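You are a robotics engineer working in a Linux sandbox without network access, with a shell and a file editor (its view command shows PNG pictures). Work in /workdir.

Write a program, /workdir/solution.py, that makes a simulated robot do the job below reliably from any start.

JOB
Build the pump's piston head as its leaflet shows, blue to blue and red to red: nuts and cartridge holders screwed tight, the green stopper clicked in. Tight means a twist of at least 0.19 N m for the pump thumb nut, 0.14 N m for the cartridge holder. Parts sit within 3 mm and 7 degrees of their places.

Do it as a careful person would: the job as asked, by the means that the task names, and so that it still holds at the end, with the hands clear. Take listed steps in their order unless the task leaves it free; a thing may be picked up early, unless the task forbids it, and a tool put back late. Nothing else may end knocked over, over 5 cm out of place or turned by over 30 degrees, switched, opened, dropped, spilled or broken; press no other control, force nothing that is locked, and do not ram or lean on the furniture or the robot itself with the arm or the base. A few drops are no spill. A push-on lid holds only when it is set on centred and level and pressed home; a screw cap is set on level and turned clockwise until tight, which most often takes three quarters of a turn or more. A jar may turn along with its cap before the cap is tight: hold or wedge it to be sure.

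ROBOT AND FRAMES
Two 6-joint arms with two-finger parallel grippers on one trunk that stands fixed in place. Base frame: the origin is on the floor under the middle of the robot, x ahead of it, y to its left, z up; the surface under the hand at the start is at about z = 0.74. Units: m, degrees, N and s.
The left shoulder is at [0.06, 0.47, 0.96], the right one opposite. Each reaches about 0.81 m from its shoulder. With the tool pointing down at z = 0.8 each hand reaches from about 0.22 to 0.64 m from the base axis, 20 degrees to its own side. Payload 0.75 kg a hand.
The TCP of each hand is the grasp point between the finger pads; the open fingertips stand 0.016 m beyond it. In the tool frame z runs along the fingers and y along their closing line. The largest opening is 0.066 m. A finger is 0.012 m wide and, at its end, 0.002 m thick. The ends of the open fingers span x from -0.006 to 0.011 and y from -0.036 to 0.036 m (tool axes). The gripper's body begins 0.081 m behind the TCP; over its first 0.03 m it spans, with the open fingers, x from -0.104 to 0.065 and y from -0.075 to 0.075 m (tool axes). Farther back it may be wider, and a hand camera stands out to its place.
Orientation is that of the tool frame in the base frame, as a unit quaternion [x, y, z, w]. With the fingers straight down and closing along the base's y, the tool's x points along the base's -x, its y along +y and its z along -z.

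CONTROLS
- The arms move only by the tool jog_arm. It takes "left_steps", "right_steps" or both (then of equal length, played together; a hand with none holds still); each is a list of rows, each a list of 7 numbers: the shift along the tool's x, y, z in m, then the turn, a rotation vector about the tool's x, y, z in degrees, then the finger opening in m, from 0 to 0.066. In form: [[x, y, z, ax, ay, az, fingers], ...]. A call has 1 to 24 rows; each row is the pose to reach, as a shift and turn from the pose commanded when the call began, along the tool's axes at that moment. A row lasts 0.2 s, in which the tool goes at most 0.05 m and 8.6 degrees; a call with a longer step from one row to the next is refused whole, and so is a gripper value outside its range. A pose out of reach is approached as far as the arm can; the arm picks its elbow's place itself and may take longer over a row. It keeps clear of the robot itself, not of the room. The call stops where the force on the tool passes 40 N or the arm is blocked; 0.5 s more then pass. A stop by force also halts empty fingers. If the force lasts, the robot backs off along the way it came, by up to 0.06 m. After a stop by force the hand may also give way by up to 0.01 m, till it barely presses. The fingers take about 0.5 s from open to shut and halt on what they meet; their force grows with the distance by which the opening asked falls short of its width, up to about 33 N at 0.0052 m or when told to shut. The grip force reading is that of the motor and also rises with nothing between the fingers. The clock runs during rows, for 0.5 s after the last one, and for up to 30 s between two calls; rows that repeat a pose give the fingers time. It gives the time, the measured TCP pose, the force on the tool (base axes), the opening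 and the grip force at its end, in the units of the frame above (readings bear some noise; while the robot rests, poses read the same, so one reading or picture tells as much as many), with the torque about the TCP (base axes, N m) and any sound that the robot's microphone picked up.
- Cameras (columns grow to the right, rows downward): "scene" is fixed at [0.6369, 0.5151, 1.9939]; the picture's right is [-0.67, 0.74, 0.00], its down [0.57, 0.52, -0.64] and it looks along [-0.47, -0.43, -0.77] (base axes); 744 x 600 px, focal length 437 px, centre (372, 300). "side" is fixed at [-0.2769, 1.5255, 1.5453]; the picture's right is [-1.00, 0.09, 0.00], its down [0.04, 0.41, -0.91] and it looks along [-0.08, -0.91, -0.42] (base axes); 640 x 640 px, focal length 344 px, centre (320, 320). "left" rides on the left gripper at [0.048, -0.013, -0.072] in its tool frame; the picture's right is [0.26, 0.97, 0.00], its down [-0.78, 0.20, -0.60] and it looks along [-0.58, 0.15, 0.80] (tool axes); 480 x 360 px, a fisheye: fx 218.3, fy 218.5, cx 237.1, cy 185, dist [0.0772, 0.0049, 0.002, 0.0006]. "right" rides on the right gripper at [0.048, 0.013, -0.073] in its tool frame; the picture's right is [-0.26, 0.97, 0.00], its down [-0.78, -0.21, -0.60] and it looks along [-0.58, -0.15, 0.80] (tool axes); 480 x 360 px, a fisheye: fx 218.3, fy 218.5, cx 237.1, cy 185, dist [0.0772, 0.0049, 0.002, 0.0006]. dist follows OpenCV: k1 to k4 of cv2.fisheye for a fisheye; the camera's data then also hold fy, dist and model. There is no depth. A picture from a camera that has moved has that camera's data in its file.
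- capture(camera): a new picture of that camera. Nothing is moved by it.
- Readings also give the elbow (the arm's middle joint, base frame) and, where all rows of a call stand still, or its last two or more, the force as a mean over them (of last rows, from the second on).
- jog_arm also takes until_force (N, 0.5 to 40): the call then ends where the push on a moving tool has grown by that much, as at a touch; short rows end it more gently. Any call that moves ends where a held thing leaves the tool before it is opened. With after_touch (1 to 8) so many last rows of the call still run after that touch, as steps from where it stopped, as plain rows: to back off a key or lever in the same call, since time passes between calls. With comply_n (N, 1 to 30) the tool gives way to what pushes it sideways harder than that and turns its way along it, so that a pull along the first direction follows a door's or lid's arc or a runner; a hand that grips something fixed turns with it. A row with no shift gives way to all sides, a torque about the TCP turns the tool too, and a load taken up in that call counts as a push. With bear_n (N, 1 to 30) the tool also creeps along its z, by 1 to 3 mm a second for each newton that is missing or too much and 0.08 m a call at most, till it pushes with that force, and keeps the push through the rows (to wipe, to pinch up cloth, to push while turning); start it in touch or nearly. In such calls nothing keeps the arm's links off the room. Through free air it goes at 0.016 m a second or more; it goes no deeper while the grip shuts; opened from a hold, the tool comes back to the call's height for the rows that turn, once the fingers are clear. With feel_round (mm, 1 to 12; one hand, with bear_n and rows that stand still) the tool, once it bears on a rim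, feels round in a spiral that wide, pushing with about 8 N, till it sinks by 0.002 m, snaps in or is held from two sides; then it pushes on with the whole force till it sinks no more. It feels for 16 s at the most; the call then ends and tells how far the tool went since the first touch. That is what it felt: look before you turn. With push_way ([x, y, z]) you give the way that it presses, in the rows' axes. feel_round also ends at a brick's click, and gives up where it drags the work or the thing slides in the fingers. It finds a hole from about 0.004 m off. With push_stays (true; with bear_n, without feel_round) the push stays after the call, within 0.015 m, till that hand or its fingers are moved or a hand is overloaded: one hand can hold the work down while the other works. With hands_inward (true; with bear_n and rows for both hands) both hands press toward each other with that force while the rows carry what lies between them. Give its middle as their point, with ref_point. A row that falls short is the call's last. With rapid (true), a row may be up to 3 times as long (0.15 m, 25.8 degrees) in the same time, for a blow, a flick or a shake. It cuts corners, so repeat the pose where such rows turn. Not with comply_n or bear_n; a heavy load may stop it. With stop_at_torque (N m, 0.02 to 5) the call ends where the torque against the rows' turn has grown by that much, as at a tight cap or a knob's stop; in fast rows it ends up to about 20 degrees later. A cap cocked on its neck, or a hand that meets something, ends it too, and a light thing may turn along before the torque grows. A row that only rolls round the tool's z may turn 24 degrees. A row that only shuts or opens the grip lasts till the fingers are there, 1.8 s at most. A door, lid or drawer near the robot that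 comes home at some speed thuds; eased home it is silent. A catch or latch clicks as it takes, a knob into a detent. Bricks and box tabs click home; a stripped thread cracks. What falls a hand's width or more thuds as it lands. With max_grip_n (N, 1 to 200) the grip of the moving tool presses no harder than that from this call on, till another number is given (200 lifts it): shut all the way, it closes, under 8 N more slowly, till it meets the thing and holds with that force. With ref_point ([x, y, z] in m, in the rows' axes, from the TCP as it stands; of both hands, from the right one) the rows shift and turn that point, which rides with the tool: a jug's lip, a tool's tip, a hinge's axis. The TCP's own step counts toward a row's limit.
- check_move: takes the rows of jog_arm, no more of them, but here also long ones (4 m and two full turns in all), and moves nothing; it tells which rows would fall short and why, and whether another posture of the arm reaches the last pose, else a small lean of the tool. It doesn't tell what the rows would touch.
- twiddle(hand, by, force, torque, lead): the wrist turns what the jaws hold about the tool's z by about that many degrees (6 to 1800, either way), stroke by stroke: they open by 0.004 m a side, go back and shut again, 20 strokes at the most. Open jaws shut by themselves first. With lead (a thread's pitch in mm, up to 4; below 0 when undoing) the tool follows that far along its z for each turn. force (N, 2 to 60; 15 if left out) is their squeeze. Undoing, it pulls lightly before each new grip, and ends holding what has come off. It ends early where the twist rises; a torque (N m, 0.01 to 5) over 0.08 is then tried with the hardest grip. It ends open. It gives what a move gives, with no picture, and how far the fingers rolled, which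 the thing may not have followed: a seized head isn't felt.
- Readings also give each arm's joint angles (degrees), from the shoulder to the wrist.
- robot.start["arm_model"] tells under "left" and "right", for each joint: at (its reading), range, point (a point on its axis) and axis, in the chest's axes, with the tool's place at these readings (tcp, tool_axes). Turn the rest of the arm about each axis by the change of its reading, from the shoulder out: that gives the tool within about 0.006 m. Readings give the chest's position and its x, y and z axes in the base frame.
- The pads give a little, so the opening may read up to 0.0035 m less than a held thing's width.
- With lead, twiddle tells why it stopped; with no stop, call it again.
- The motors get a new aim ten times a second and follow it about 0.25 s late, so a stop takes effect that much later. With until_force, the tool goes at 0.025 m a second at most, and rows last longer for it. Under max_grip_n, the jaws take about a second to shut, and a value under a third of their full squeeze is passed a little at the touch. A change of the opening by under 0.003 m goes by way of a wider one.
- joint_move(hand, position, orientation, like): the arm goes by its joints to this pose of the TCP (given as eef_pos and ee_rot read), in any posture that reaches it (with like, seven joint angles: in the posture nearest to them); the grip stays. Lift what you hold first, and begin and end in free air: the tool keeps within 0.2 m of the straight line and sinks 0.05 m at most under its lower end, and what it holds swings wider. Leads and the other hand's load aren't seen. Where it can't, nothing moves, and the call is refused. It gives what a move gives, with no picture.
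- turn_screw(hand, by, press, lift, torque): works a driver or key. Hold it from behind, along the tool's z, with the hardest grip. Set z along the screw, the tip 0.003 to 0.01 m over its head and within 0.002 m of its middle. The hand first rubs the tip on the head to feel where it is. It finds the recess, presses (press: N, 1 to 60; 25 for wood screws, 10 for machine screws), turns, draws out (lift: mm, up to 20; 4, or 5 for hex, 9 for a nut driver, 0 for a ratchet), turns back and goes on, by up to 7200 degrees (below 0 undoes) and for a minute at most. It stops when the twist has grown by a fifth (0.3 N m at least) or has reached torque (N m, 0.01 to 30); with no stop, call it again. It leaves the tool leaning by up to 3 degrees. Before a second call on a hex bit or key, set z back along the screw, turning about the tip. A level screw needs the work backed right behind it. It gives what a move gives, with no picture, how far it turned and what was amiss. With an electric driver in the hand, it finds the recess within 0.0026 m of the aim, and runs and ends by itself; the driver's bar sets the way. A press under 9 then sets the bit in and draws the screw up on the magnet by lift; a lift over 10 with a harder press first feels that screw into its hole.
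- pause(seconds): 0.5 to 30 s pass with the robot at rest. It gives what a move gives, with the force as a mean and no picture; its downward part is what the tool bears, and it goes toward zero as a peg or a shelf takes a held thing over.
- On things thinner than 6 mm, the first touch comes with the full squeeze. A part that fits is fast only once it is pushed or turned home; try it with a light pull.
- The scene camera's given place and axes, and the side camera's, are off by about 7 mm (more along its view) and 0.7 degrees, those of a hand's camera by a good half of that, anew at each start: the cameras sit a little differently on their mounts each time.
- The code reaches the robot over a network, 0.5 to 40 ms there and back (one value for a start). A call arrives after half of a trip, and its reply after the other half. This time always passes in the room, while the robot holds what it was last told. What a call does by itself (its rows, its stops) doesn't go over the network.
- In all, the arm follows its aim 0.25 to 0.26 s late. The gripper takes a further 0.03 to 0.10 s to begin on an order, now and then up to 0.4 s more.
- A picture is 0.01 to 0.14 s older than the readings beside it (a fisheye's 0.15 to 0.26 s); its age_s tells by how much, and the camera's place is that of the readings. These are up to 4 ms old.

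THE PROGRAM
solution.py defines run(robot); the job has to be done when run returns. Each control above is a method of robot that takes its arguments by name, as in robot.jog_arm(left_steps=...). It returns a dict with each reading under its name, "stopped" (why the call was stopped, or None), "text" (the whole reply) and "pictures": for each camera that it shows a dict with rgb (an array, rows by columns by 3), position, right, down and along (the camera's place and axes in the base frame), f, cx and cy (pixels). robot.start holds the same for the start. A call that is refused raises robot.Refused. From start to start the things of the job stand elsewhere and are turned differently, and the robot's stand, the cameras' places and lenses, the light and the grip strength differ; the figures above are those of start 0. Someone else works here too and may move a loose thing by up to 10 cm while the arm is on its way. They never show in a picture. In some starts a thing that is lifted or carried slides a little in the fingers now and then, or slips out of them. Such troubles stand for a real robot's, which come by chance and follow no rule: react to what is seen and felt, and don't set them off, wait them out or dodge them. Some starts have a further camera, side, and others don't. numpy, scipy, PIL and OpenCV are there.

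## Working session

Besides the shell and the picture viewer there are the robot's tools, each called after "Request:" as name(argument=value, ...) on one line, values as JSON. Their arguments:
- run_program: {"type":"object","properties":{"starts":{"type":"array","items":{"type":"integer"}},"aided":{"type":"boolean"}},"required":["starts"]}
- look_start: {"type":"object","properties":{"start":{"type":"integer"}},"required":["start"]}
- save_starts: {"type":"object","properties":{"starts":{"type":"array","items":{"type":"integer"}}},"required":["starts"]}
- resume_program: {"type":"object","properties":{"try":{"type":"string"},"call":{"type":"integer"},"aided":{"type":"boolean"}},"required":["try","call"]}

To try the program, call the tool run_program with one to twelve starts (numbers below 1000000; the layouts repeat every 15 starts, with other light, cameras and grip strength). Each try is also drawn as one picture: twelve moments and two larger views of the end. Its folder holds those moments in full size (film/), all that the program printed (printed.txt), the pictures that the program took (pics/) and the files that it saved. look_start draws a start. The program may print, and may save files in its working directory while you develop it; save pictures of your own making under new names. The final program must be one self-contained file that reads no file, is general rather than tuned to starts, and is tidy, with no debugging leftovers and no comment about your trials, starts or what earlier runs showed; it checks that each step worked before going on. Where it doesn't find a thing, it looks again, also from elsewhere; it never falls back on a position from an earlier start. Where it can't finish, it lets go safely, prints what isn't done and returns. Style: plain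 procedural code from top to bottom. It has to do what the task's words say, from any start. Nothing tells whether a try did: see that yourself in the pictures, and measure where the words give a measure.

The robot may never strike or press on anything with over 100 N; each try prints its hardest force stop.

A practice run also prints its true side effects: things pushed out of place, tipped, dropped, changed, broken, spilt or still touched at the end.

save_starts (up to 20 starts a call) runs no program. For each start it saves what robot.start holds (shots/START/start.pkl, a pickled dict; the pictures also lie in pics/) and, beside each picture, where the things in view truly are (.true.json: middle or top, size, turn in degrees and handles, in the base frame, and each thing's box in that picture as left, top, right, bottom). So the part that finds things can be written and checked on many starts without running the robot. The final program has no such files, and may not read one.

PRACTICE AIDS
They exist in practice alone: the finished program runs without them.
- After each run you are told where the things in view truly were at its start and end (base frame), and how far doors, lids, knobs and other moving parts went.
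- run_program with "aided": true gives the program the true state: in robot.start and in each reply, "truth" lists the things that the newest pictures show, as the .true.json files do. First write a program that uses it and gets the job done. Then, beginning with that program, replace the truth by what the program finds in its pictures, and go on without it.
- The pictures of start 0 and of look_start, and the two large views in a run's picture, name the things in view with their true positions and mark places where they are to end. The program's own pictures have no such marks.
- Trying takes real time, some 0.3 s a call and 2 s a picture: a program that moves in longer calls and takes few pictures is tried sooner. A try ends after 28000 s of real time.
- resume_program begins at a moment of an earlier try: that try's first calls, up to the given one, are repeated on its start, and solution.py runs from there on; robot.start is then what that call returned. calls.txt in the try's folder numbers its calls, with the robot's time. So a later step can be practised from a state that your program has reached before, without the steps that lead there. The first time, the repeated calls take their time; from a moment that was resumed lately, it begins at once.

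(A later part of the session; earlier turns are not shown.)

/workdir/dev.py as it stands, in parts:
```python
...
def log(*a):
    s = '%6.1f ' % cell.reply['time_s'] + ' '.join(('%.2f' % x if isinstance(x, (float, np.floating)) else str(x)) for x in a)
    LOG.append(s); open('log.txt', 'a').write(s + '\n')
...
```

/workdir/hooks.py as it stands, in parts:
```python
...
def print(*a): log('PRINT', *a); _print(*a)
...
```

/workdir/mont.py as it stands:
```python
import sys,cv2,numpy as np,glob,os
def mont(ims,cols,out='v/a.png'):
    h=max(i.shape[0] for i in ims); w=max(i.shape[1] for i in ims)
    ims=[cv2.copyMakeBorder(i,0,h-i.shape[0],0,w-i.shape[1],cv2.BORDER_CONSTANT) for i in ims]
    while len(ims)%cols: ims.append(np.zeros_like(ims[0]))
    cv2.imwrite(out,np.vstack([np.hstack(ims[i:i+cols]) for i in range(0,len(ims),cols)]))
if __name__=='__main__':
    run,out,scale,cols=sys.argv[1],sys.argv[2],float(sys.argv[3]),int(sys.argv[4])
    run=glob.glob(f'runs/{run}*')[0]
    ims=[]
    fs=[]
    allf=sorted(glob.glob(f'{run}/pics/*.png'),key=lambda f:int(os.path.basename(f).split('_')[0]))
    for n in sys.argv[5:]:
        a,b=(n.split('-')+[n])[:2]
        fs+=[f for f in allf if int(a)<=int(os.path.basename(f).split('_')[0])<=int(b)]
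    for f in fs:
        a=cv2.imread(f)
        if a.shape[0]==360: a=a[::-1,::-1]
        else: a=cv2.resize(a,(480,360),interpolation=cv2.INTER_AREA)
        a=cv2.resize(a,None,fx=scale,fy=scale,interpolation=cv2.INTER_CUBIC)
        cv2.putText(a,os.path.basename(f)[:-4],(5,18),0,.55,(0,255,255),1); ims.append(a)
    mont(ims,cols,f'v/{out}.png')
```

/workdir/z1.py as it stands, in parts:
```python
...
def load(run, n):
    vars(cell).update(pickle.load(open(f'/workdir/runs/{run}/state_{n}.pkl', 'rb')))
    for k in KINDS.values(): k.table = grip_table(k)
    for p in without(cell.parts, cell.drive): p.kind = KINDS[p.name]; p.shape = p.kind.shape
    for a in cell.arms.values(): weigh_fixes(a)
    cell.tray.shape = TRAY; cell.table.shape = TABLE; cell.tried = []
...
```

View /workdir/v/a.png

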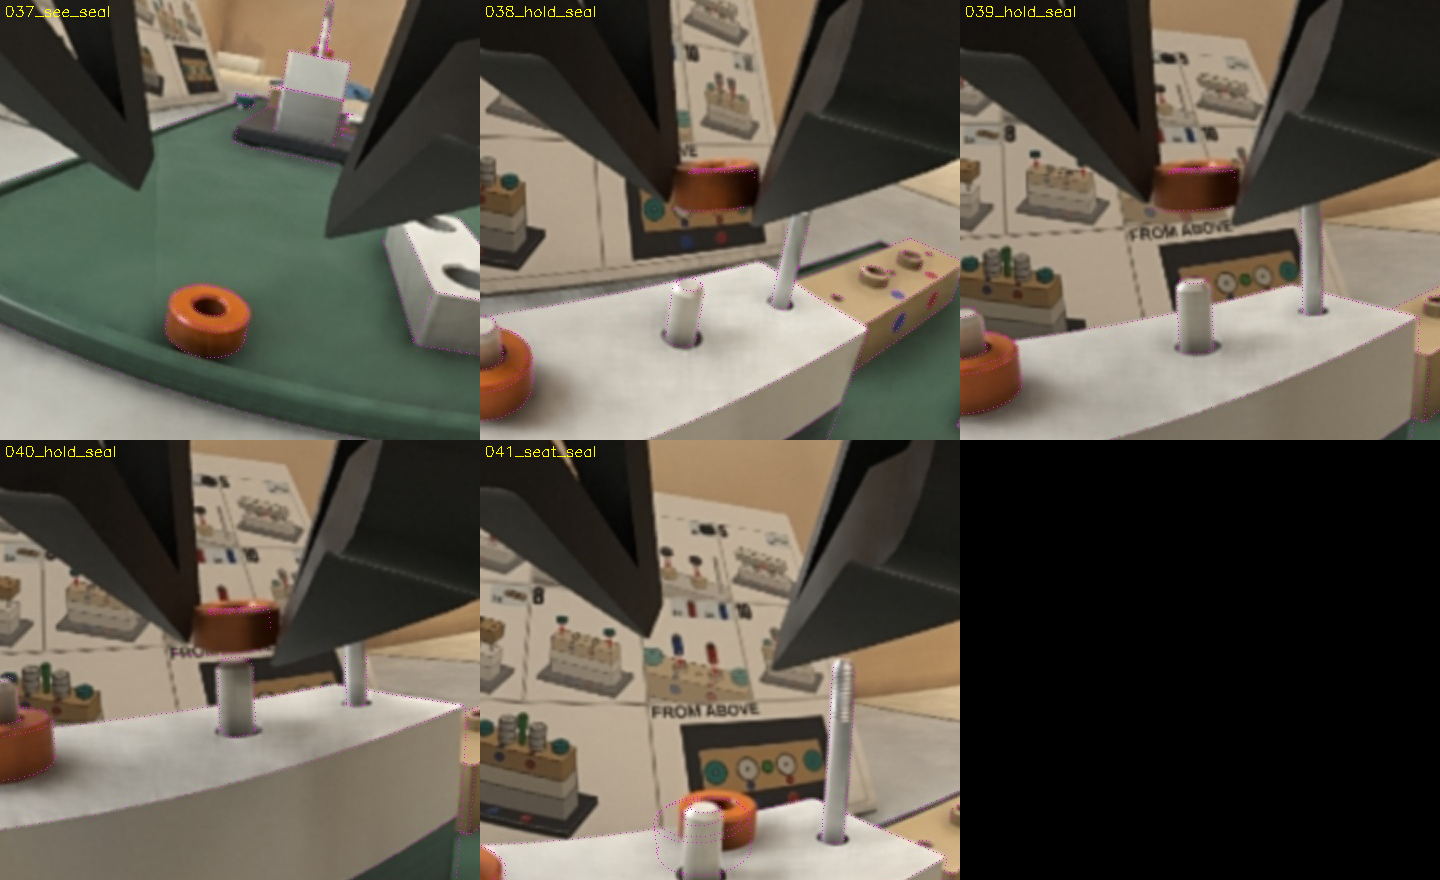

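```bash
cd /workdir && cat src/40_edges.py; grep -n "def collar" -A6 src/20_shapes.py; grep -l "views.pkl" *.py | tr '\n' ' '
```

```text
# ---------------------------------------------------------------- fitting shapes to pictures

def project(view, points):
    """Pixels at which a fisheye view shows points."""
    local = within(view.C, points)
    radius = np.hypot(local[..., 0], local[..., 1]) + 1e-12
    angle = np.arctan2(radius, local[..., 2])
    bent = angle * np.polyval([*view.dist[::-1], 1], np.minimum(angle, 1.6) ** 2)
    return view.centre + view.focal * local[..., :2] * (bent / radius)[..., None]


def sample(image, pixels):
    """Bilinear samples at a table of pixels; zero outside the picture."""
    pixels = np.asarray(pixels, np.float32)
    return cv2.remap(image, pixels[..., 0], pixels[..., 1], cv2.INTER_LINEAR)


def hidden(eye, points, bodies, shrink=0.4 * MM):
    """Tells for each point whether a body stands between it and the eye."""
    covered = np.zeros(len(points), bool)
    for body in bodies:
        start = within(body.T, eye)
        ray = within(body.T, points) - start + 1e-12
        for box in body.shape.boxes:
            a, b = (box[:3] - box[3:] + shrink - start) / ray, (box[:3] + box[3:] - shrink - start) / ray
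            covered |= np.maximum(np.minimum(a, b).max(1), 0) < np.minimum(np.maximum(a, b).min(1), 1)
        flat = ray[:, 0] ** 2 + ray[:, 1] ** 2
        for x, y, z0, z1, r0, r1 in body.shape.cones:
            offset = start[:2] - (x, y)
            middle = -(ray[:, :2] @ offset) / flat
            half = np.sqrt(np.maximum(middle ** 2 - (offset @ offset - (min(r0, r1) - shrink) ** 2) / flat, 0))
            a, b = (z0 + shrink - start[2]) / ray[:, 2], (z1 - shrink - start[2]) / ray[:, 2]
            covered |= (np.maximum(np.maximum(middle - half, np.minimum(a, b)), 0)
                        < np.minimum(np.minimum(middle + half, np.maximum(a, b)), 1))
    return covered


def contours(body, eye):
    """Points, directions and numbers of the edges that a body turns to the eye."""
    local = within(body.T, eye)
    edges = body.shape.edges
    towards = local - edges[:, :3]
    edges = edges[~(((towards * edges[:, 6:9]).sum(1) > 0) & ((towards * edges[:, 9:12]).sum(1) > 0))]
    points, ways, numbers = [edges[:, :3]], [edges[:, 3:6]], [edges[:, 12]]
    for index, (x, y, z0, z1, r0, r1) in enumerate(body.shape.cones):
        ratio = (r0 + (r1 - r0) * (local[2] - z0) / (z1 - z0)) / length(local[:2] - (x, y))
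        for side in (-1, 1) if abs(ratio) < 0.9 else ():
            angle = heading(local[:2] - (x, y)) + side * np.arccos(ratio)
            a, b = (np.array([x + r * np.cos(angle), y + r * np.sin(angle), z]) for r, z in ((r0, z0), (r1, z1)))
            n = max(2, int((z1 - z0) / MM))
            points.append(a + np.outer((np.arange(n) + 0.5) / n, b - a))
            ways.append(np.tile(unit(b - a), (n, 1)))
            numbers.append(np.full(n, 500 + 2 * index + (side > 0)))
    return carried(body.T, np.vstack(points)), np.vstack(ways) @ body.T[:3, :3].T, np.concatenate(numbers)


def visible_edges(view, bodies, blockers, spacing, margin=0.3 * MM):
    """Edge points of the bodies that the view shows, about spacing pixels apart and clear of blockers by margin.

    A view shows nothing that is very near.
    """
    eye = view.C[:3, 3]
    found = [contours(body, eye) for body in bodies]
    points, ways = np.vstack([f[0] for f in found]), np.vstack([f[1] for f in found])
    numbers = np.concatenate([f[2] + 1000 * i for i, f in enumerate(found)])
    pixels = project(view, points)
    run = np.cumsum(np.minimum(length(np.diff(pixels, axis=0, prepend=pixels[:1])), spacing)) // spacing
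    keep = np.flatnonzero((np.diff(run, prepend=-1) > 0) & (sample(view.clear, pixels[None])[0] > 0.99))
    keep = keep[~hidden(eye, points[keep], bodies) & (within(view.C, points[keep])[:, 2] > 0.034)]
    keep = keep[~hidden(eye, points[keep], blockers, -margin)]
    return points[keep], ways[keep], numbers[keep]


def edge_responses(view, points, ways, reach):
    """How sharply the picture changes across each edge point, in half-pixel steps out to reach."""
    pixels = project(view, points)
    along = unit(project(view, points + 1e-4 * ways) - pixels)
    across = along[:, ::-1] * (1, -1)
    line = pixels[:, None] + np.arange(-2 * reach - 1, 2 * reach + 2)[:, None] / 2 * across[:, None]
    profile = sum(sample(view.image, line + shift * along[:, None]) for shift in (-1.2, 0, 1.2)) / 3
    response = length(profile[:, 2:] - profile[:, :-2]) / view.grain
    return pixels, across, response, sample(view.clear, line[:, 1:-1]) > 0.5


def edge_peaks(response, clear, reach):
    """Offsets and merits of the strongest few edges along each line."""
    before, here, after = response[:, :-2], response[:, 1:-1], response[:, 2:]
    strength = np.where((here > before) & (here >= after) & clear[:, 1:-1], here, 0)
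    offset = (np.arange(here.shape[1]) + 1 + 0.5 * (after - before) / np.maximum(2 * here - before - after, 1e-6)) / 2
    best = np.argsort(-strength, axis=1)[:, :2 + reach // 3]
    strength = np.take_along_axis(strength, best, 1)
    merit = strength ** 2 / (strength ** 2 + 4) * (strength > 1) * (strength / (strength[:, :1] + 1e-6)) ** 0.35
    return np.clip(np.take_along_axis(offset, best, 1) - reach, -reach, reach), merit


def register(sets, centre, mean, covariance, reach):
    """The small rigid step about centre that lays edge points onto the edges in their pictures.

    sets holds (view, points, directions). Several guesses drawn from the prior are refined together
    and the best one is kept. Gives the step, its covariance and each point's merit.
    """
    slopes, offsets, merits = [], [], []
    for view, points, ways in sets:
        pixels, across, response, clear = edge_responses(view, points, ways, reach)
        slope = np.stack([((project(view, points + 1e-5 * e) - pixels) * across).sum(1) / 1e-5 for e in np.eye(3)], 1)
        slopes.append(np.c_[slope, np.cross(points - centre, slope)])
        offset, merit = edge_peaks(response, clear, reach)
        offsets.append(offset)
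        merits.append(merit)
    root = np.linalg.cholesky(covariance)
    slope, merit = np.vstack(slopes), np.vstack(merits).astype(np.float32)
    offset = (np.vstack(offsets) - (slope @ mean)[:, None]).astype(np.float32)
    slope = slope @ root
    outer = (slope[:, :, None] * slope[:, None, :]).reshape(-1, 36)
    # Neighbouring points share their errors, so many points count for less than their number.
    trust = 1 / (0.25 + len(slope) / 250)
    guesses = np.linalg.solve(root, -mean)[None]
    widths = [1.5, 1.0, 0.7, 0.7]
    if reach > 4:
        guesses = np.vstack([guesses, np.random.default_rng(0).normal(size=(10 * reach, 6))])
        widths = [reach / 5 + 1, reach / 6 + 1, reach / 10 + 1, 1.5] + widths
    rows = np.arange(len(slope))
    for width in widths:
        miss = offset - (guesses @ slope.T).astype(np.float32)[:, :, None]
        fits = merit * np.exp(np.float32(-0.5 / width ** 2) * miss ** 2)
        weight, aim = fits.max(2), offset[rows, fits.argmax(2)]
        order = np.argsort(0.5 * (guesses ** 2).sum(1) - trust * weight.sum(1))[:max(4, len(guesses) // 2)]
        weight, aim = weight[order], aim[order]
        normal = trust * (weight @ outer).reshape(-1, 6, 6) + np.eye(6)
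        guesses = np.linalg.solve(normal, trust * ((weight * aim) @ slope)[:, :, None])[:, :, 0]
    return mean + root @ guesses[0], root @ np.linalg.inv(normal[0]) @ root.T, weight[0]


def fit_camera(view, landmarks, blockers, covariance, reaches=(8, 3)):
    """Corrects view.C so that the landmarks fit the picture. Sets view.spread and view.match."""
    prior = view.C
    view.spread, view.match, view.support = covariance, 0.0, 0.0
    for reach in reaches:
        points, ways, _ = visible_edges(view, landmarks, blockers, 3 if reach < 5 else 6, 2 * MM)
        if len(points) < 15:
            return
        step, view.spread, merit = register([(view, points, ways)], view.C[:3, 3], step_between(prior, view.C),
                                            covariance, reach)
        view.C = moved(view.C, -step)
        view.match, view.support = merit.mean(), merit.sum()


def fit_body(views, form, prior, covariance, blockers, reaches=(8, 3)):
    """Where a shape stands, from views that are located. Gives its pose, spread and match."""
    body = SimpleNamespace(shape=form, T=prior, spread=covariance, match=0.0)
    for reach in reaches:
        sets = [(view, *visible_edges(view, [body], blockers, 1.5 if reach < 5 else 2.5)[:2]) for view in views]
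        sets = [each for each in sets if len(each[1]) > 5]
        if not sets:
            break
        step, body.spread, merit = register(sets, body.T[:3, 3], step_between(body.T, prior), covariance, reach)
        body.T, body.match = moved(body.T, step), merit.sum() / max(len(merit), 40)
    return body


def develop(picture, camera):
    """A view: the smoothed picture with its lens, its grain and the camera's pose."""
    rgb = picture["rgb"].astype(np.float32)
    view = SimpleNamespace(C=camera, focal=np.array([picture["f"], picture["fy"]]), dist=np.array(picture["dist"]),
                           centre=np.array([picture["cx"], picture["cy"]]), image=cv2.GaussianBlur(rgb, (0, 0), 0.6))
    rows, columns = np.indices(rgb.shape[:2])
    inside = length((np.dstack([columns, rows]) - view.centre) / view.focal) < 1.13
    inside[:2], inside[-2:], inside[:, :2], inside[:, -2:] = False, False, False, False
    view.clear = inside.astype(np.float32)
    view.grain = 1.0 + 0.7 * np.median(length(np.diff(view.image[40:-40:3, 60:-60], axis=1)))
    return view

53:def collar(radius, height, chamfer=0.8):
54-    """A ring with chamfered edges that slides on a piston."""
55-    wall = [(radius, chamfer), (radius, height - chamfer)]
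56-    return turned(wall, wall + [(radius - chamfer, height), (4.3, height - 0.3)])
57-
58-
59-def mirrored(*rings):
e3.py hooks.py off.py solution.py 
```

```bash
cd /workdir && cat off.py; cat > y9.py <<'E'
import sys, glob, re, numpy as np
# all hold fits of collars / nuts with a large move or low match
n = 0; M = []
for run in sys.argv[1:]:
  for d in sorted(glob.glob('runs/%s_*' % run)):
    take = None; odd = []
    for l in open(d + '/log.txt'):
        if ' TAKE ' in l: take = re.search(r'TAKE (.*?) (left|right).*lean (-?\d+)', l).groups()
        m = re.search(r'hold (v\d+).*fits (.*?) moved \[(.*?)\]', l)
        if m and re.search('seal|bush', take[0]):
            n += 1; s = np.array(m.group(3).split(), float); M.append((take[0], max(float(x.split('/')[0]) for x in m.group(2).split())))
            if np.linalg.norm(s[:3]) > 3.2 or np.linalg.norm(s[3:]) > 9: odd.append('%s %s mv %.1f/%.0f' % (m.group(1), ' '.join(x[:4] for x in m.group(2).split()), np.linalg.norm(s[:3]), np.linalg.norm(s[3:])))
        if 'WORKED' in l:
            if odd: print(d[5:], take[0], take[2], odd, l.split('calls')[1].split('q')[0])
            odd = []
print(n)
for k in ('guide bush', 'wash seal', 'piston seal'): print(k, np.percentile([m for a, m in M if a == k], (0, 2, 10, 50, 90)))
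E
python3 y9.py 022 023 024 028 030 031 034 040; python3 - <<'E'
import cv2, numpy as np, pickle, glob
f=open('/workdir/runs/040_start208/views.pkl','rb'); V=[]
try:
    while 1: V.append(pickle.load(f))
except EOFError: pass
ims=[]
for v in V:
    if v['nv'] in (34,38,39,40):
        a=cv2.imread(glob.glob('/workdir/runs/040_start208/v%03d*'%v['nv'])[0]); ims.append(cv2.resize(a[350:460,400:560],None,fx=2.5,fy=2.5,interpolation=cv2.INTER_CUBIC))
cv2.imwrite('/workdir/v/a.png',np.hstack(ims))
E
```

```text
# offline helpers: loads src + dev
import glob,pickle,json,os,sys,time
exec('\n'.join(open(f).read() for f in sorted(glob.glob('/workdir/src/*.py'))),globals())
exec(open('/workdir/dev.py').read(),globals())
from mont import mont
def fresh():
    cell.arms = {h: SimpleNamespace(hand=h, shoulder=np.array([.06, .47 * SIDE[h], .96]), fixes=[], lags=np.zeros((2, 6)), asked=WIDEST, load=None, mount=drawn_mount(h)) for h in HANDS}
    cell.tray = SimpleNamespace(T=np.eye(4), shape=TRAY); cell.parts=[]
    for a in cell.arms.values(): a.q=np.ones(6); weigh_fixes(a)
def rview(r):
    a=cell.arms[r[0]]; a.q=r[1]; a.opening=r[2]; return hand_view(a,r[3])
def recs(n): return pickle.load(open(sorted(glob.glob(f'/workdir/runs/*_start{n}/rec.pkl'))[-1],'rb'))
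BASES={0:(505,0),1:(505,0),4:(505,0),7:(505,0),8:(505,0),12:(505,0),2:(555,100),3:(555,50),14:(555,50),5:(555,0),10:(555,0),6:(605,-100),9:(505,-50),11:(505,100),13:(555,-50)}
NAMES = {'pump piston': 'piston', 'pump thumb nut': 'thumb nut', 'inlet check cartridge': 'inlet cartridge', 'outlet check cartridge': 'outlet cartridge', 'purge stopper': 'stopper'}
EXTRA={0:('stopper',.587,-.084,.746),1:('thumb nut',.559,.149,.746),3:('stopper',.46,-.203,.746),6:('stopper',.508,-.5,.74),13:('stopper',.399,-.032,.746)}
def truth(n):
    th=json.load(open(f'/workdir/shots/{n%15}/pics/000_scene.true.json'))['things']; out=[]
    B=cell.tray.T@inverse(pose((*np.array(BASES[n%15])/1000,.746)))
    if n%15 in EXTRA: e=EXTRA[n%15]; th.append(dict(name=e[0],centre=e[1:],foot_top_z=[e[3]],yaw=0,tilt=0))
    for t in th:
        m=NAMES.get(t['name'],t['name'])
        out.append(SimpleNamespace(name=m,kind=KINDS[m],shape=KINDS[m].shape,fitted=False,tilt=t['tilt'],T=B@pose([*t['centre'][:2],t['foot_top_z'][0]],rot_z((t['yaw']+90)*DEG*bool(KINDS[m].long)))))
    return out
def surveyed(n,redo=False):
    f=f'/tmp/sv{n}.pkl'; R=recs(n); fresh(); views=[]
    if os.path.exists(f) and not redo:
        cell.tray.T,m,Cs=pickle.load(open(f,'rb'))
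        for h in HANDS: cell.arms[h].mount=m[h]
        for r,C in zip(R[4:],Cs): v=rview(r); v.C=C; v.located=True; balance(v); views.append(v)
        return views
    fit_mount(cell.arms['left'],[R[0][3],R[1][3]]); fit_mount(cell.arms['right'],[R[2][3],R[3][3]])
    cell.tray.T=find_tray([rview(r) for r in R[:4]])
    for r in R[4:]:
        v=rview(r); locate(v); balance(v); views.append(v)
    pickle.dump((cell.tray.T,{h:cell.arms[h].mount for h in HANDS},[v.C for v in views]),open(f,'wb')); return views
def stream(run):
    out=[]
    with open(f'/workdir/runs/{run}/views.pkl','rb') as f:
        while True:
            try: out.append(pickle.load(f))
            except EOFError: return out
def body(name,T,fitted=False): return SimpleNamespace(name=name,kind=KINDS.get(name),shape=KINDS[name].shape if name in KINDS else DRIVE,T=T,fitted=fitted)
def picfiles(run):
    calls=[l.split() for l in open(f'/workdir/runs/{run}/calls.txt')]
    caps=[int(c[0]) for c in calls if len(c)>3 and c[3]=='capture']
    fs=sorted(f for f in glob.glob(f'/workdir/runs/{run}/pics/*.png') if not os.path.basename(f).startswith('000_'))
    fs.sort(key=lambda f:int(os.path.basename(f).split('_')[0]))
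    return dict(zip(caps[::-1],fs[::-1]))
def loadpic(f):
    p=json.load(open(f[:-3]+'json')); p['rgb']=cv2.imread(f)[...,::-1]; return p
def reload_view(run,d,files=None):
    fresh(); a=cell.arms[d['hand']]; a.q,a.opening,a.mount=d['q'],d['opening'],d['mount']; cell.tray.T=d['tray']
    cell.parts=[body(*p) for p in d['parts']]
    v=hand_view(a,loadpic((files or picfiles(run))[d['n']])); v.C,v.spread=d['C'],d['spread']; balance(v); return v
022_start62 wash seal 15 ['v23 0.40 0.72 0.71 mv 4.8/6']  4 reached 18.30 of 16.00 
022_start69 wash seal 40 ['v23 0.33 0.42 0.44 mv 3.9/1', 'v26 0.36 0.46 0.49 mv 9.7/7', 'v27 0.31 0.41 0.45 mv 5.6/8']  20 reached -6.10 of 16.00 
022_start69 wash seal 40 ['v29 0.36 0.39 0.50 mv 3.2/15', 'v30 0.45 0.50 0.62 mv 3.1/14']  2 reached 16.79 of 16.00 
022_start69 wash seal 30 ['v36 0.48 0.67 0.67 mv 1.5/10']  3 reached 16.68 of 16.00 
024_start95 wash seal 40 ['v18 0.27 0.76 0.76 mv 3.3/5']  15 reached 15.98 of 16.00 
024_start96 wash seal 40 ['v30 0.36 0.50 0.57 mv 4.0/7']  18 reached 14.94 of 16.00 
024_start99 piston seal 40 ['v36 0.63 0.72 0.73 mv 4.7/1']  42 reached 14.36 of 11.00 
028_start154 wash seal 25 ['v19 0.42 0.75 0.75 mv 3.2/4']  3 reached 16.68 of 16.00 
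030_start178 piston seal 45 ['v39 0.51 0.59 0.60 mv 4.1/1']  15 reached 15.08 of 11.00 
034_start200 piston seal 40 ['v30 0.43 0.79 0.80 mv 3.5/2']  2 reached 13.31 of 11.00 
040_start208 piston seal 45 ['v38 0.34 0.41 0.63 mv 5.6/21', 'v40 0.55 0.64 0.64 mv 6.6/3']  10 reached 10.68 of 11.00 
1092
guide bush [0.62   0.6514 0.71   0.79   0.83  ]
wash seal [0.43   0.5172 0.61   0.71   0.77  ]
piston seal [0.57  0.61  0.686 0.76  0.81 ]
```

View /workdir/v/a.png

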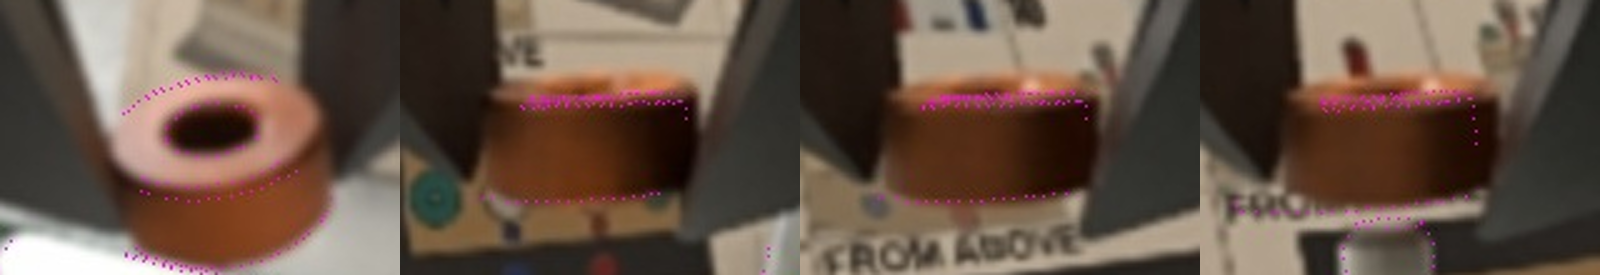

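```bash
cd /workdir && wc -l src/*.py && cat src/40_edges.py
```

```text
  129 src/10_maths.py
   61 src/20_shapes.py
  111 src/22_kit.py
  249 src/30_arms.py
  173 src/40_edges.py
   91 src/45_looking.py
  180 src/50_finding.py
  263 src/60_planning.py
  107 src/70_survey.py
  242 src/80_handling.py
   98 src/85_screwing.py
  112 src/90_job.py
 1816 total

# ---------------------------------------------------------------- fitting shapes to pictures

def project(view, points):
    """Pixels at which a fisheye view shows points."""
    local = within(view.C, points)
    radius = np.hypot(local[..., 0], local[..., 1]) + 1e-12
    angle = np.arctan2(radius, local[..., 2])
    bent = angle * np.polyval([*view.dist[::-1], 1], np.minimum(angle, 1.6) ** 2)
    return view.centre + view.focal * local[..., :2] * (bent / radius)[..., None]


def sample(image, pixels):
    """Bilinear samples at a table of pixels; zero outside the picture."""
    pixels = np.asarray(pixels, np.float32)
    return cv2.remap(image, pixels[..., 0], pixels[..., 1], cv2.INTER_LINEAR)


def hidden(eye, points, bodies, shrink=0.4 * MM):
    """Tells for each point whether a body stands between it and the eye."""
    covered = np.zeros(len(points), bool)
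    for body in bodies:
        start = within(body.T, eye)
        ray = within(body.T, points) - start + 1e-12
        for box in body.shape.boxes:
            a, b = (box[:3] - box[3:] + shrink - start) / ray, (box[:3] + box[3:] - shrink - start) / ray
            covered |= np.maximum(np.minimum(a, b).max(1), 0) < np.minimum(np.maximum(a, b).min(1), 1)
        flat = ray[:, 0] ** 2 + ray[:, 1] ** 2
        for x, y, z0, z1, r0, r1 in body.shape.cones:
            offset = start[:2] - (x, y)
            middle = -(ray[:, :2] @ offset) / flat
            half = np.sqrt(np.maximum(middle ** 2 - (offset @ offset - (min(r0, r1) - shrink) ** 2) / flat, 0))
            a, b = (z0 + shrink - start[2]) / ray[:, 2], (z1 - shrink - start[2]) / ray[:, 2]
            covered |= (np.maximum(np.maximum(middle - half, np.minimum(a, b)), 0)
                        < np.minimum(np.minimum(middle + half, np.maximum(a, b)), 1))
    return covered


def contours(body, eye):
    """Points, directions and numbers of the edges that a body turns to the eye."""
    local = within(body.T, eye)
    edges = body.shape.edges
    towards = local - edges[:, :3]
    edges = edges[~(((towards * edges[:, 6:9]).sum(1) > 0) & ((towards * edges[:, 9:12]).sum(1) > 0))]
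    points, ways, numbers = [edges[:, :3]], [edges[:, 3:6]], [edges[:, 12]]
    for index, (x, y, z0, z1, r0, r1) in enumerate(body.shape.cones):
        ratio = (r0 + (r1 - r0) * (local[2] - z0) / (z1 - z0)) / length(local[:2] - (x, y))
        for side in (-1, 1) if abs(ratio) < 0.9 else ():
            angle = heading(local[:2] - (x, y)) + side * np.arccos(ratio)
            a, b = (np.array([x + r * np.cos(angle), y + r * np.sin(angle), z]) for r, z in ((r0, z0), (r1, z1)))
            n = max(2, int((z1 - z0) / MM))
            points.append(a + np.outer((np.arange(n) + 0.5) / n, b - a))
            ways.append(np.tile(unit(b - a), (n, 1)))
            numbers.append(np.full(n, 500 + 2 * index + (side > 0)))
    return carried(body.T, np.vstack(points)), np.vstack(ways) @ body.T[:3, :3].T, np.concatenate(numbers)


def visible_edges(view, bodies, blockers, spacing, margin=0.3 * MM):
    """Edge points of the bodies that the view shows, about spacing pixels apart and clear of blockers by margin.

    A view shows nothing that is very near.
    """
    eye = view.C[:3, 3]
    found = [contours(body, eye) for body in bodies]
    points, ways = np.vstack([f[0] for f in found]), np.vstack([f[1] for f in found])
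    numbers = np.concatenate([f[2] + 1000 * i for i, f in enumerate(found)])
    pixels = project(view, points)
    run = np.cumsum(np.minimum(length(np.diff(pixels, axis=0, prepend=pixels[:1])), spacing)) // spacing
    keep = np.flatnonzero((np.diff(run, prepend=-1) > 0) & (sample(view.clear, pixels[None])[0] > 0.99))
    keep = keep[~hidden(eye, points[keep], bodies) & (within(view.C, points[keep])[:, 2] > 0.034)]
    keep = keep[~hidden(eye, points[keep], blockers, -margin)]
    return points[keep], ways[keep], numbers[keep]


def edge_responses(view, points, ways, reach):
    """How sharply the picture changes across each edge point, in half-pixel steps out to reach."""
    pixels = project(view, points)
    along = unit(project(view, points + 1e-4 * ways) - pixels)
    across = along[:, ::-1] * (1, -1)
    line = pixels[:, None] + np.arange(-2 * reach - 1, 2 * reach + 2)[:, None] / 2 * across[:, None]
    profile = sum(sample(view.image, line + shift * along[:, None]) for shift in (-1.2, 0, 1.2)) / 3
    response = length(profile[:, 2:] - profile[:, :-2]) / view.grain
    return pixels, across, response, sample(view.clear, line[:, 1:-1]) > 0.5


def edge_peaks(response, clear, reach):
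    """Offsets and merits of the strongest few edges along each line."""
    before, here, after = response[:, :-2], response[:, 1:-1], response[:, 2:]
    strength = np.where((here > before) & (here >= after) & clear[:, 1:-1], here, 0)
    offset = (np.arange(here.shape[1]) + 1 + 0.5 * (after - before) / np.maximum(2 * here - before - after, 1e-6)) / 2
    best = np.argsort(-strength, axis=1)[:, :2 + reach // 3]
    strength = np.take_along_axis(strength, best, 1)
    merit = strength ** 2 / (strength ** 2 + 4) * (strength > 1) * (strength / (strength[:, :1] + 1e-6)) ** 0.35
    return np.clip(np.take_along_axis(offset, best, 1) - reach, -reach, reach), merit


def register(sets, centre, mean, covariance, reach):
    """The small rigid step about centre that lays edge points onto the edges in their pictures.

    sets holds (view, points, directions). Several guesses drawn from the prior are refined together
    and the best one is kept. Gives the step, its covariance and each point's merit.
    """
    slopes, offsets, merits = [], [], []
    for view, points, ways in sets:
        pixels, across, response, clear = edge_responses(view, points, ways, reach)
        slope = np.stack([((project(view, points + 1e-5 * e) - pixels) * across).sum(1) / 1e-5 for e in np.eye(3)], 1)
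        slopes.append(np.c_[slope, np.cross(points - centre, slope)])
        offset, merit = edge_peaks(response, clear, reach)
        offsets.append(offset)
        merits.append(merit)
    root = np.linalg.cholesky(covariance)
    slope, merit = np.vstack(slopes), np.vstack(merits).astype(np.float32)
    offset = (np.vstack(offsets) - (slope @ mean)[:, None]).astype(np.float32)
    slope = slope @ root
    outer = (slope[:, :, None] * slope[:, None, :]).reshape(-1, 36)
    # Neighbouring points share their errors, so many points count for less than their number.
    trust = 1 / (0.25 + len(slope) / 250)
    guesses = np.linalg.solve(root, -mean)[None]
    widths = [1.5, 1.0, 0.7, 0.7]
    if reach > 4:
        guesses = np.vstack([guesses, np.random.default_rng(0).normal(size=(10 * reach, 6))])
        widths = [reach / 5 + 1, reach / 6 + 1, reach / 10 + 1, 1.5] + widths
    rows = np.arange(len(slope))
    for width in widths:
        miss = offset - (guesses @ slope.T).astype(np.float32)[:, :, None]
        fits = merit * np.exp(np.float32(-0.5 / width ** 2) * miss ** 2)
        weight, aim = fits.max(2), offset[rows, fits.argmax(2)]
        order = np.argsort(0.5 * (guesses ** 2).sum(1) - trust * weight.sum(1))[:max(4, len(guesses) // 2)]
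        weight, aim = weight[order], aim[order]
        normal = trust * (weight @ outer).reshape(-1, 6, 6) + np.eye(6)
        guesses = np.linalg.solve(normal, trust * ((weight * aim) @ slope)[:, :, None])[:, :, 0]
    return mean + root @ guesses[0], root @ np.linalg.inv(normal[0]) @ root.T, weight[0]


def fit_camera(view, landmarks, blockers, covariance, reaches=(8, 3)):
    """Corrects view.C so that the landmarks fit the picture. Sets view.spread and view.match."""
    prior = view.C
    view.spread, view.match, view.support = covariance, 0.0, 0.0
    for reach in reaches:
        points, ways, _ = visible_edges(view, landmarks, blockers, 3 if reach < 5 else 6, 2 * MM)
        if len(points) < 15:
            return
        step, view.spread, merit = register([(view, points, ways)], view.C[:3, 3], step_between(prior, view.C),
                                            covariance, reach)
        view.C = moved(view.C, -step)
        view.match, view.support = merit.mean(), merit.sum()


def fit_body(views, form, prior, covariance, blockers, reaches=(8, 3)):
    """Where a shape stands, from views that are located. Gives its pose, spread and match."""
    body = SimpleNamespace(shape=form, T=prior, spread=covariance, match=0.0)
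    for reach in reaches:
        sets = [(view, *visible_edges(view, [body], blockers, 1.5 if reach < 5 else 2.5)[:2]) for view in views]
        sets = [each for each in sets if len(each[1]) > 5]
        if not sets:
            break
        step, body.spread, merit = register(sets, body.T[:3, 3], step_between(body.T, prior), covariance, reach)
        body.T, body.match = moved(body.T, step), merit.sum() / max(len(merit), 40)
    return body


def develop(picture, camera):
    """A view: the smoothed picture with its lens, its grain and the camera's pose."""
    rgb = picture["rgb"].astype(np.float32)
    view = SimpleNamespace(C=camera, focal=np.array([picture["f"], picture["fy"]]), dist=np.array(picture["dist"]),
                           centre=np.array([picture["cx"], picture["cy"]]), image=cv2.GaussianBlur(rgb, (0, 0), 0.6))
    rows, columns = np.indices(rgb.shape[:2])
    inside = length((np.dstack([columns, rows]) - view.centre) / view.focal) < 1.13
    inside[:2], inside[-2:], inside[:, :2], inside[:, -2:] = False, False, False, False
    view.clear = inside.astype(np.float32)
    view.grain = 1.0 + 0.7 * np.median(length(np.diff(view.image[40:-40:3, 60:-60], axis=1)))
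    return view
```

```bash
cd /workdir && cat src/80_handling.py
```

```text
# ---------------------------------------------------------------- handling parts

# Offsets with which a part feels for its guide: away from the camera, which it judges worst, and sideways.
FEELING = np.array([(0, 0), (0, 0), (-1.3, 0), (1.3, 0), (-0.5, 1.2), (-0.5, -1.2), (-2.6, 0), (2.6, 0)]) * MM


def see_part(arm, part):
    """Looks at a part that is not held and fits it anew. Raises Trouble if it isn't there or close by."""
    view, fits = look(arm), []
    rise, lean = (0.3, 0.3) if tilt(part.T) < 3 * DEG else (2, 3)
    for far, reaches, belief in ((2.5, (8, 3, 3), 1), (7, (26, 8, 3, 3), 0.85)):
        doubt = (spread((far, far, rise), (lean, lean, far if part.kind.long else lean))
                 + spread_at(view.spread, part.T[:3, 3] - view.C[:3, 3]))
        fit = fit_part([view], part.name, part.T, doubt, [cell.tray] + without(cell.parts, part), reaches)
        fits.append((belief * fit.quality, fit))
    quality, seen = max(fits, key=lambda each: each[0])
    if quality < 0.35:
        raise Trouble(f"the {part.name} is not where it was expected")
    part.T = seen.T


def gripping(arm):
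    """Tells whether the fingers are shut on something as wide as their part; a canted block reads wider."""
    return -5 * MM < arm.opening - arm.width < (9 if holds_block(arm) else 2.5) * MM


def check_grip(arm):
    if not gripping(arm):
        raise Trouble(f"the {arm.hand} hand doesn't hold the {arm.load.name}")


def clicked():
    return any("snap" in sound or "click" in sound for sound in cell.sounds)


def over_drive(arm):
    return length((tool_pose(arm) @ arm.hold - cell.drive.T)[:2, 3]) < 0.07


def play(arm, shifts, turns):
    """The spread of a part in the fingers. A block is gripped so wide that it turns only about their closing line."""
    return spread(shifts, np.multiply(turns, (0.2, 1, 0.2) if holds_block(arm) else 1))


def look_at_load(arm):
    """A view of the held part. A block hides the studs from its own hand, so over them the other hand looks at it."""
    other = cell.arms[OTHER[arm.hand]]
    if holds_block(arm) and over_drive(arm):
        goal = viewpoint(other, carried(cell.drive.T, (-0.15, 0.11 * SIDE[other.hand], 0)), 0.2)
        if other.parked and goal is not None:
            other.asked = WIDEST
            travel(other, goal)
    return look(arm if other.parked else other)


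def see_hold(arm):
    """Looks how the held part sits in the fingers. It counts as slid only if that fits the picture much better."""
    check_grip(arm)
    part, view = arm.load, look_at_load(arm)
    if view.arm is arm:
        tool = view.C @ inverse(arm.mount)
    else:
        tool, arm.hold_spread = tool_pose(arm), arm.hold_spread + spread(0.7, 0.1)
    prior, fits = tool @ arm.hold, []
    for slid, reaches, belief in ((0, (4, 3, 3), 1), (2.2, (10, 3, 3), 0.9), (5, (20, 8, 3, 3), 0.8)):
        doubt = respread(tool[:3, :3], arm.hold_spread + slid ** 2 * play(arm, (1, 0.15, 1), (0.8, 2.4, 0.3)))
        doubt = spread_at(doubt, prior[:3, 3] - carried(tool, TIP))
        fit = fit_part([view], part.name, prior, doubt, [cell.tray] + without(cell.parts, part), reaches)
        fits.append((belief * fit.quality, fit))
    seen = max(fits, key=lambda each: each[0])[1]
    part.T, arm.hold, arm.hold_spread = seen.T, inverse(tool) @ seen.T, play(arm, (0.5, 0.3, 0.5), (1, 1.5, 0.4))
    return step_between(prior, seen.T)


def reach_down(arm, goal):
    """Lowers the open fingers round a part."""
    glide(arm, shifted(goal, 1.5 * MM * UP), 0.012)
    if (tool_pose(arm) - goal)[2, 3] > 10 * MM:
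        raise Trouble(f"the {arm.hand} hand is held up")
    settle(arm, pose(TIP), goal @ pose(TIP), 1.5 * MM)


def take(plan):
    """Goes to a part, looks at it closely and grips it."""
    arm, part, width = plan.arm, plan.part, plan.part.kind.grip_width
    if np.isinf(plan.cost):
        raise Trouble(f"no hand can get the {part.name} to its place")
    cell.tried.append(part.T @ plan.grip)
    make_ready(arm)
    arm.asked = min(width + 0.024, WIDEST)
    travel(arm, part.T @ plan.grip, 0.035)
    see_part(arm, part)
    arm.asked = min(width + 0.014, WIDEST)
    reach_down(arm, part.T @ plan.grip)
    set_grip(arm, 0)
    arm.load, arm.width, arm.hold = part, width, inverse(tool_pose(arm)) @ part.T
    arm.hold[1, 3] -= carried(arm.hold @ plan.grip, TIP)[1]
    arm.hold_spread = play(arm, (1.2, 0.7, 1), (1.5, 2, 1)) + spread(0, np.array([1, 0, 0.2]) * plan.grip[2, 1] / DEG)
    check_grip(arm)


def lift(arm, height=0.035):
    follow(arm, joint_line(arm, arm.q, raised(arm, arm.q, height / 3))
           + joint_line(arm, raised(arm, arm.q, height / 3), raised(arm, arm.q, height)), free=False)


def held_height(arm, target):
    return (tool_pose(arm) @ arm.hold - target)[2, 3]


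def hover(arm, place):
    """Brings the held part to just over a place, looks at it and centres it. If the arm sags, it is aimed higher."""
    height = 6 * MM
    for _ in range(3):
        glide(arm, shifted(place, height * UP) @ inverse(arm.hold), 0.006)
        if not -6 * MM < held_height(arm, place) < 2.5 * MM:
            break
        height += min(5 * MM - held_height(arm, place), 4 * MM)
    see_hold(arm)
    settle(arm, arm.hold, shifted(place, 3.3 * MM * UP), 0.7 * MM)


def line_up(arm, target, rise, hood=0.0):
    """Brings the held part to just over a place that is higher than target by rise. Gives that place."""
    for _ in range(3):
        targets, costs = heading_costs(arm, target, rise + hood + 0.02)
        if np.isinf(costs.min()):
            raise Trouble(f"the {arm.load.name} sits awkwardly in the fingers")
        entry = shifted(targets[costs.argmin()], rise * UP)
        travel(arm, shifted(entry, (hood + 0.02) * UP) @ inverse(arm.hold))
        if length(see_hold(arm)[3:]) < 4 * DEG:
            break
    for level in sorted({hood, 0.0}, reverse=True):
        hover(arm, shifted(entry, level * UP))
    return entry


def work_in(arm, entry, depth):
    """Lowers the held part along its guide with a light push. Gives how far below entry it got.

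    Where it is held up, it is raised a little, looked at and set down again, farther off each time.
    Once it is in the guide's chamfer, a harder push centres it.
    """
    away = rot_z(heading((entry - tool_pose(arm) @ arm.mount)[:3, 3]))[:, :2]
    reached = 0.0
    for attempt, offset in enumerate(FEELING):
        place, stalls = shifted(entry, away @ offset), 0
        if attempt:
            hover(arm, shifted(place, -reached * UP))
            if tilt(arm.load.T) > 7 * DEG:
                break
        reached = -held_height(arm, entry)
        while stalls < 2 + (reached > 1.8 * MM):
            if reached > 4.5 * MM and not stalls:
                sink(arm, min(depth - reached + 3 * MM, 6 * MM + reached / 3))
            else:
                steer(arm, arm.hold, place, press=(5 + 3 * stalls * (reached > 1.8 * MM)) * MM)
            check_grip(arm)
            before, reached = reached, -held_height(arm, entry)
            if reached > depth - 1.5 * MM or clicked():
                return reached
            stalls = 0 if reached > before + 0.8 * MM else stalls + 1
        if reached > max(depth - (5 if attempt else 2.5) * MM, 5 * MM):
            break
    return reached


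def let_go(arm):
    """Opens the fingers without any push left in the arm, and lifts them off."""
    relax(arm)
    set_grip(arm, max(arm.width, arm.opening) + 0.009)
    if arm.load:
        arm.load.T, arm.load = tool_pose(arm) @ arm.hold, None
    lift(arm, 0.04)


def put_down(arm, place):
    """Sets the held part down on the tray."""
    part = arm.load
    place = line_up(arm, place, 0)
    for _ in range(3):
        steer(arm, arm.hold, place, press=2 * MM)
        if held_height(arm, place) < 0.8 * MM:
            break
    let_go(arm)
    part.T = place
    see_part(arm, part)


def see_seated(arm, part, seat):
    """Looks how a part that was let go stands on its guide."""
    view = look(arm)
    seen = fit_seated([view], part.name, seat, (part.T - seat)[2, 3], [cell.tray] + without(cell.parts, part))
    if seen.match < 0.45:
        raise Trouble(f"the {part.name} is not on its guide")
    part.T, part.fitted = seen.T, True


def perched(part, seat):
    """Tells whether a part rests on the entry of its guide and has not gone in."""
    return (part.T - seat)[2, 3] > part.kind.entry - 1.5 * MM or tilt(part.T) > 6 * DEG


def press_down(arm, seat):
    """Presses the held part harder and harder, until it is on its seat or, if it is the stopper, clicks."""
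    for push in (5, 9, 14, 20):
        if clicked() or (arm.load.name != "stopper" and held_height(arm, seat) < MM):
            return
        sink(arm, push * MM)


def set_in(arm, target):
    """Sets the held part on its guide. Where it finds no way in, it is lifted, looked at and lined up again."""
    part, kind = arm.load, arm.load.kind
    depth, seat = kind.entry - kind.release, shifted(target, -kind.release * UP)
    cell.sounds = []
    for _ in range(3):
        reached = work_in(arm, line_up(arm, target, depth, kind.hood), depth)
        if reached > np.clip(4.5 * MM, depth - 6 * MM, depth - 1.5 * MM) or clicked():
            break
        lift(arm, max(reached + kind.hood, 0) + 0.02)
        see_hold(arm)
    else:
        raise Trouble(f"the {part.name} does not go in")
    if part.name == "stopper":
        press_down(arm, seat)
    let_go(arm)
    see_seated(arm, part, seat)


def push_home(part, seat):
    """Grips a part again and presses it down, if it hangs on its guide or, being the stopper, has not clicked."""
    for _ in range(3):
        if (part.T - seat)[2, 3] < 2.2 * MM and (part.name != "stopper" or clicked()):
            return
        plan = plan_carry(part, [seat])
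        take(plan)
        press_down(plan.arm, seat)
        let_go(plan.arm)
        see_seated(plan.arm, part, seat)
    raise Trouble(f"the {part.name} does not go home")
```

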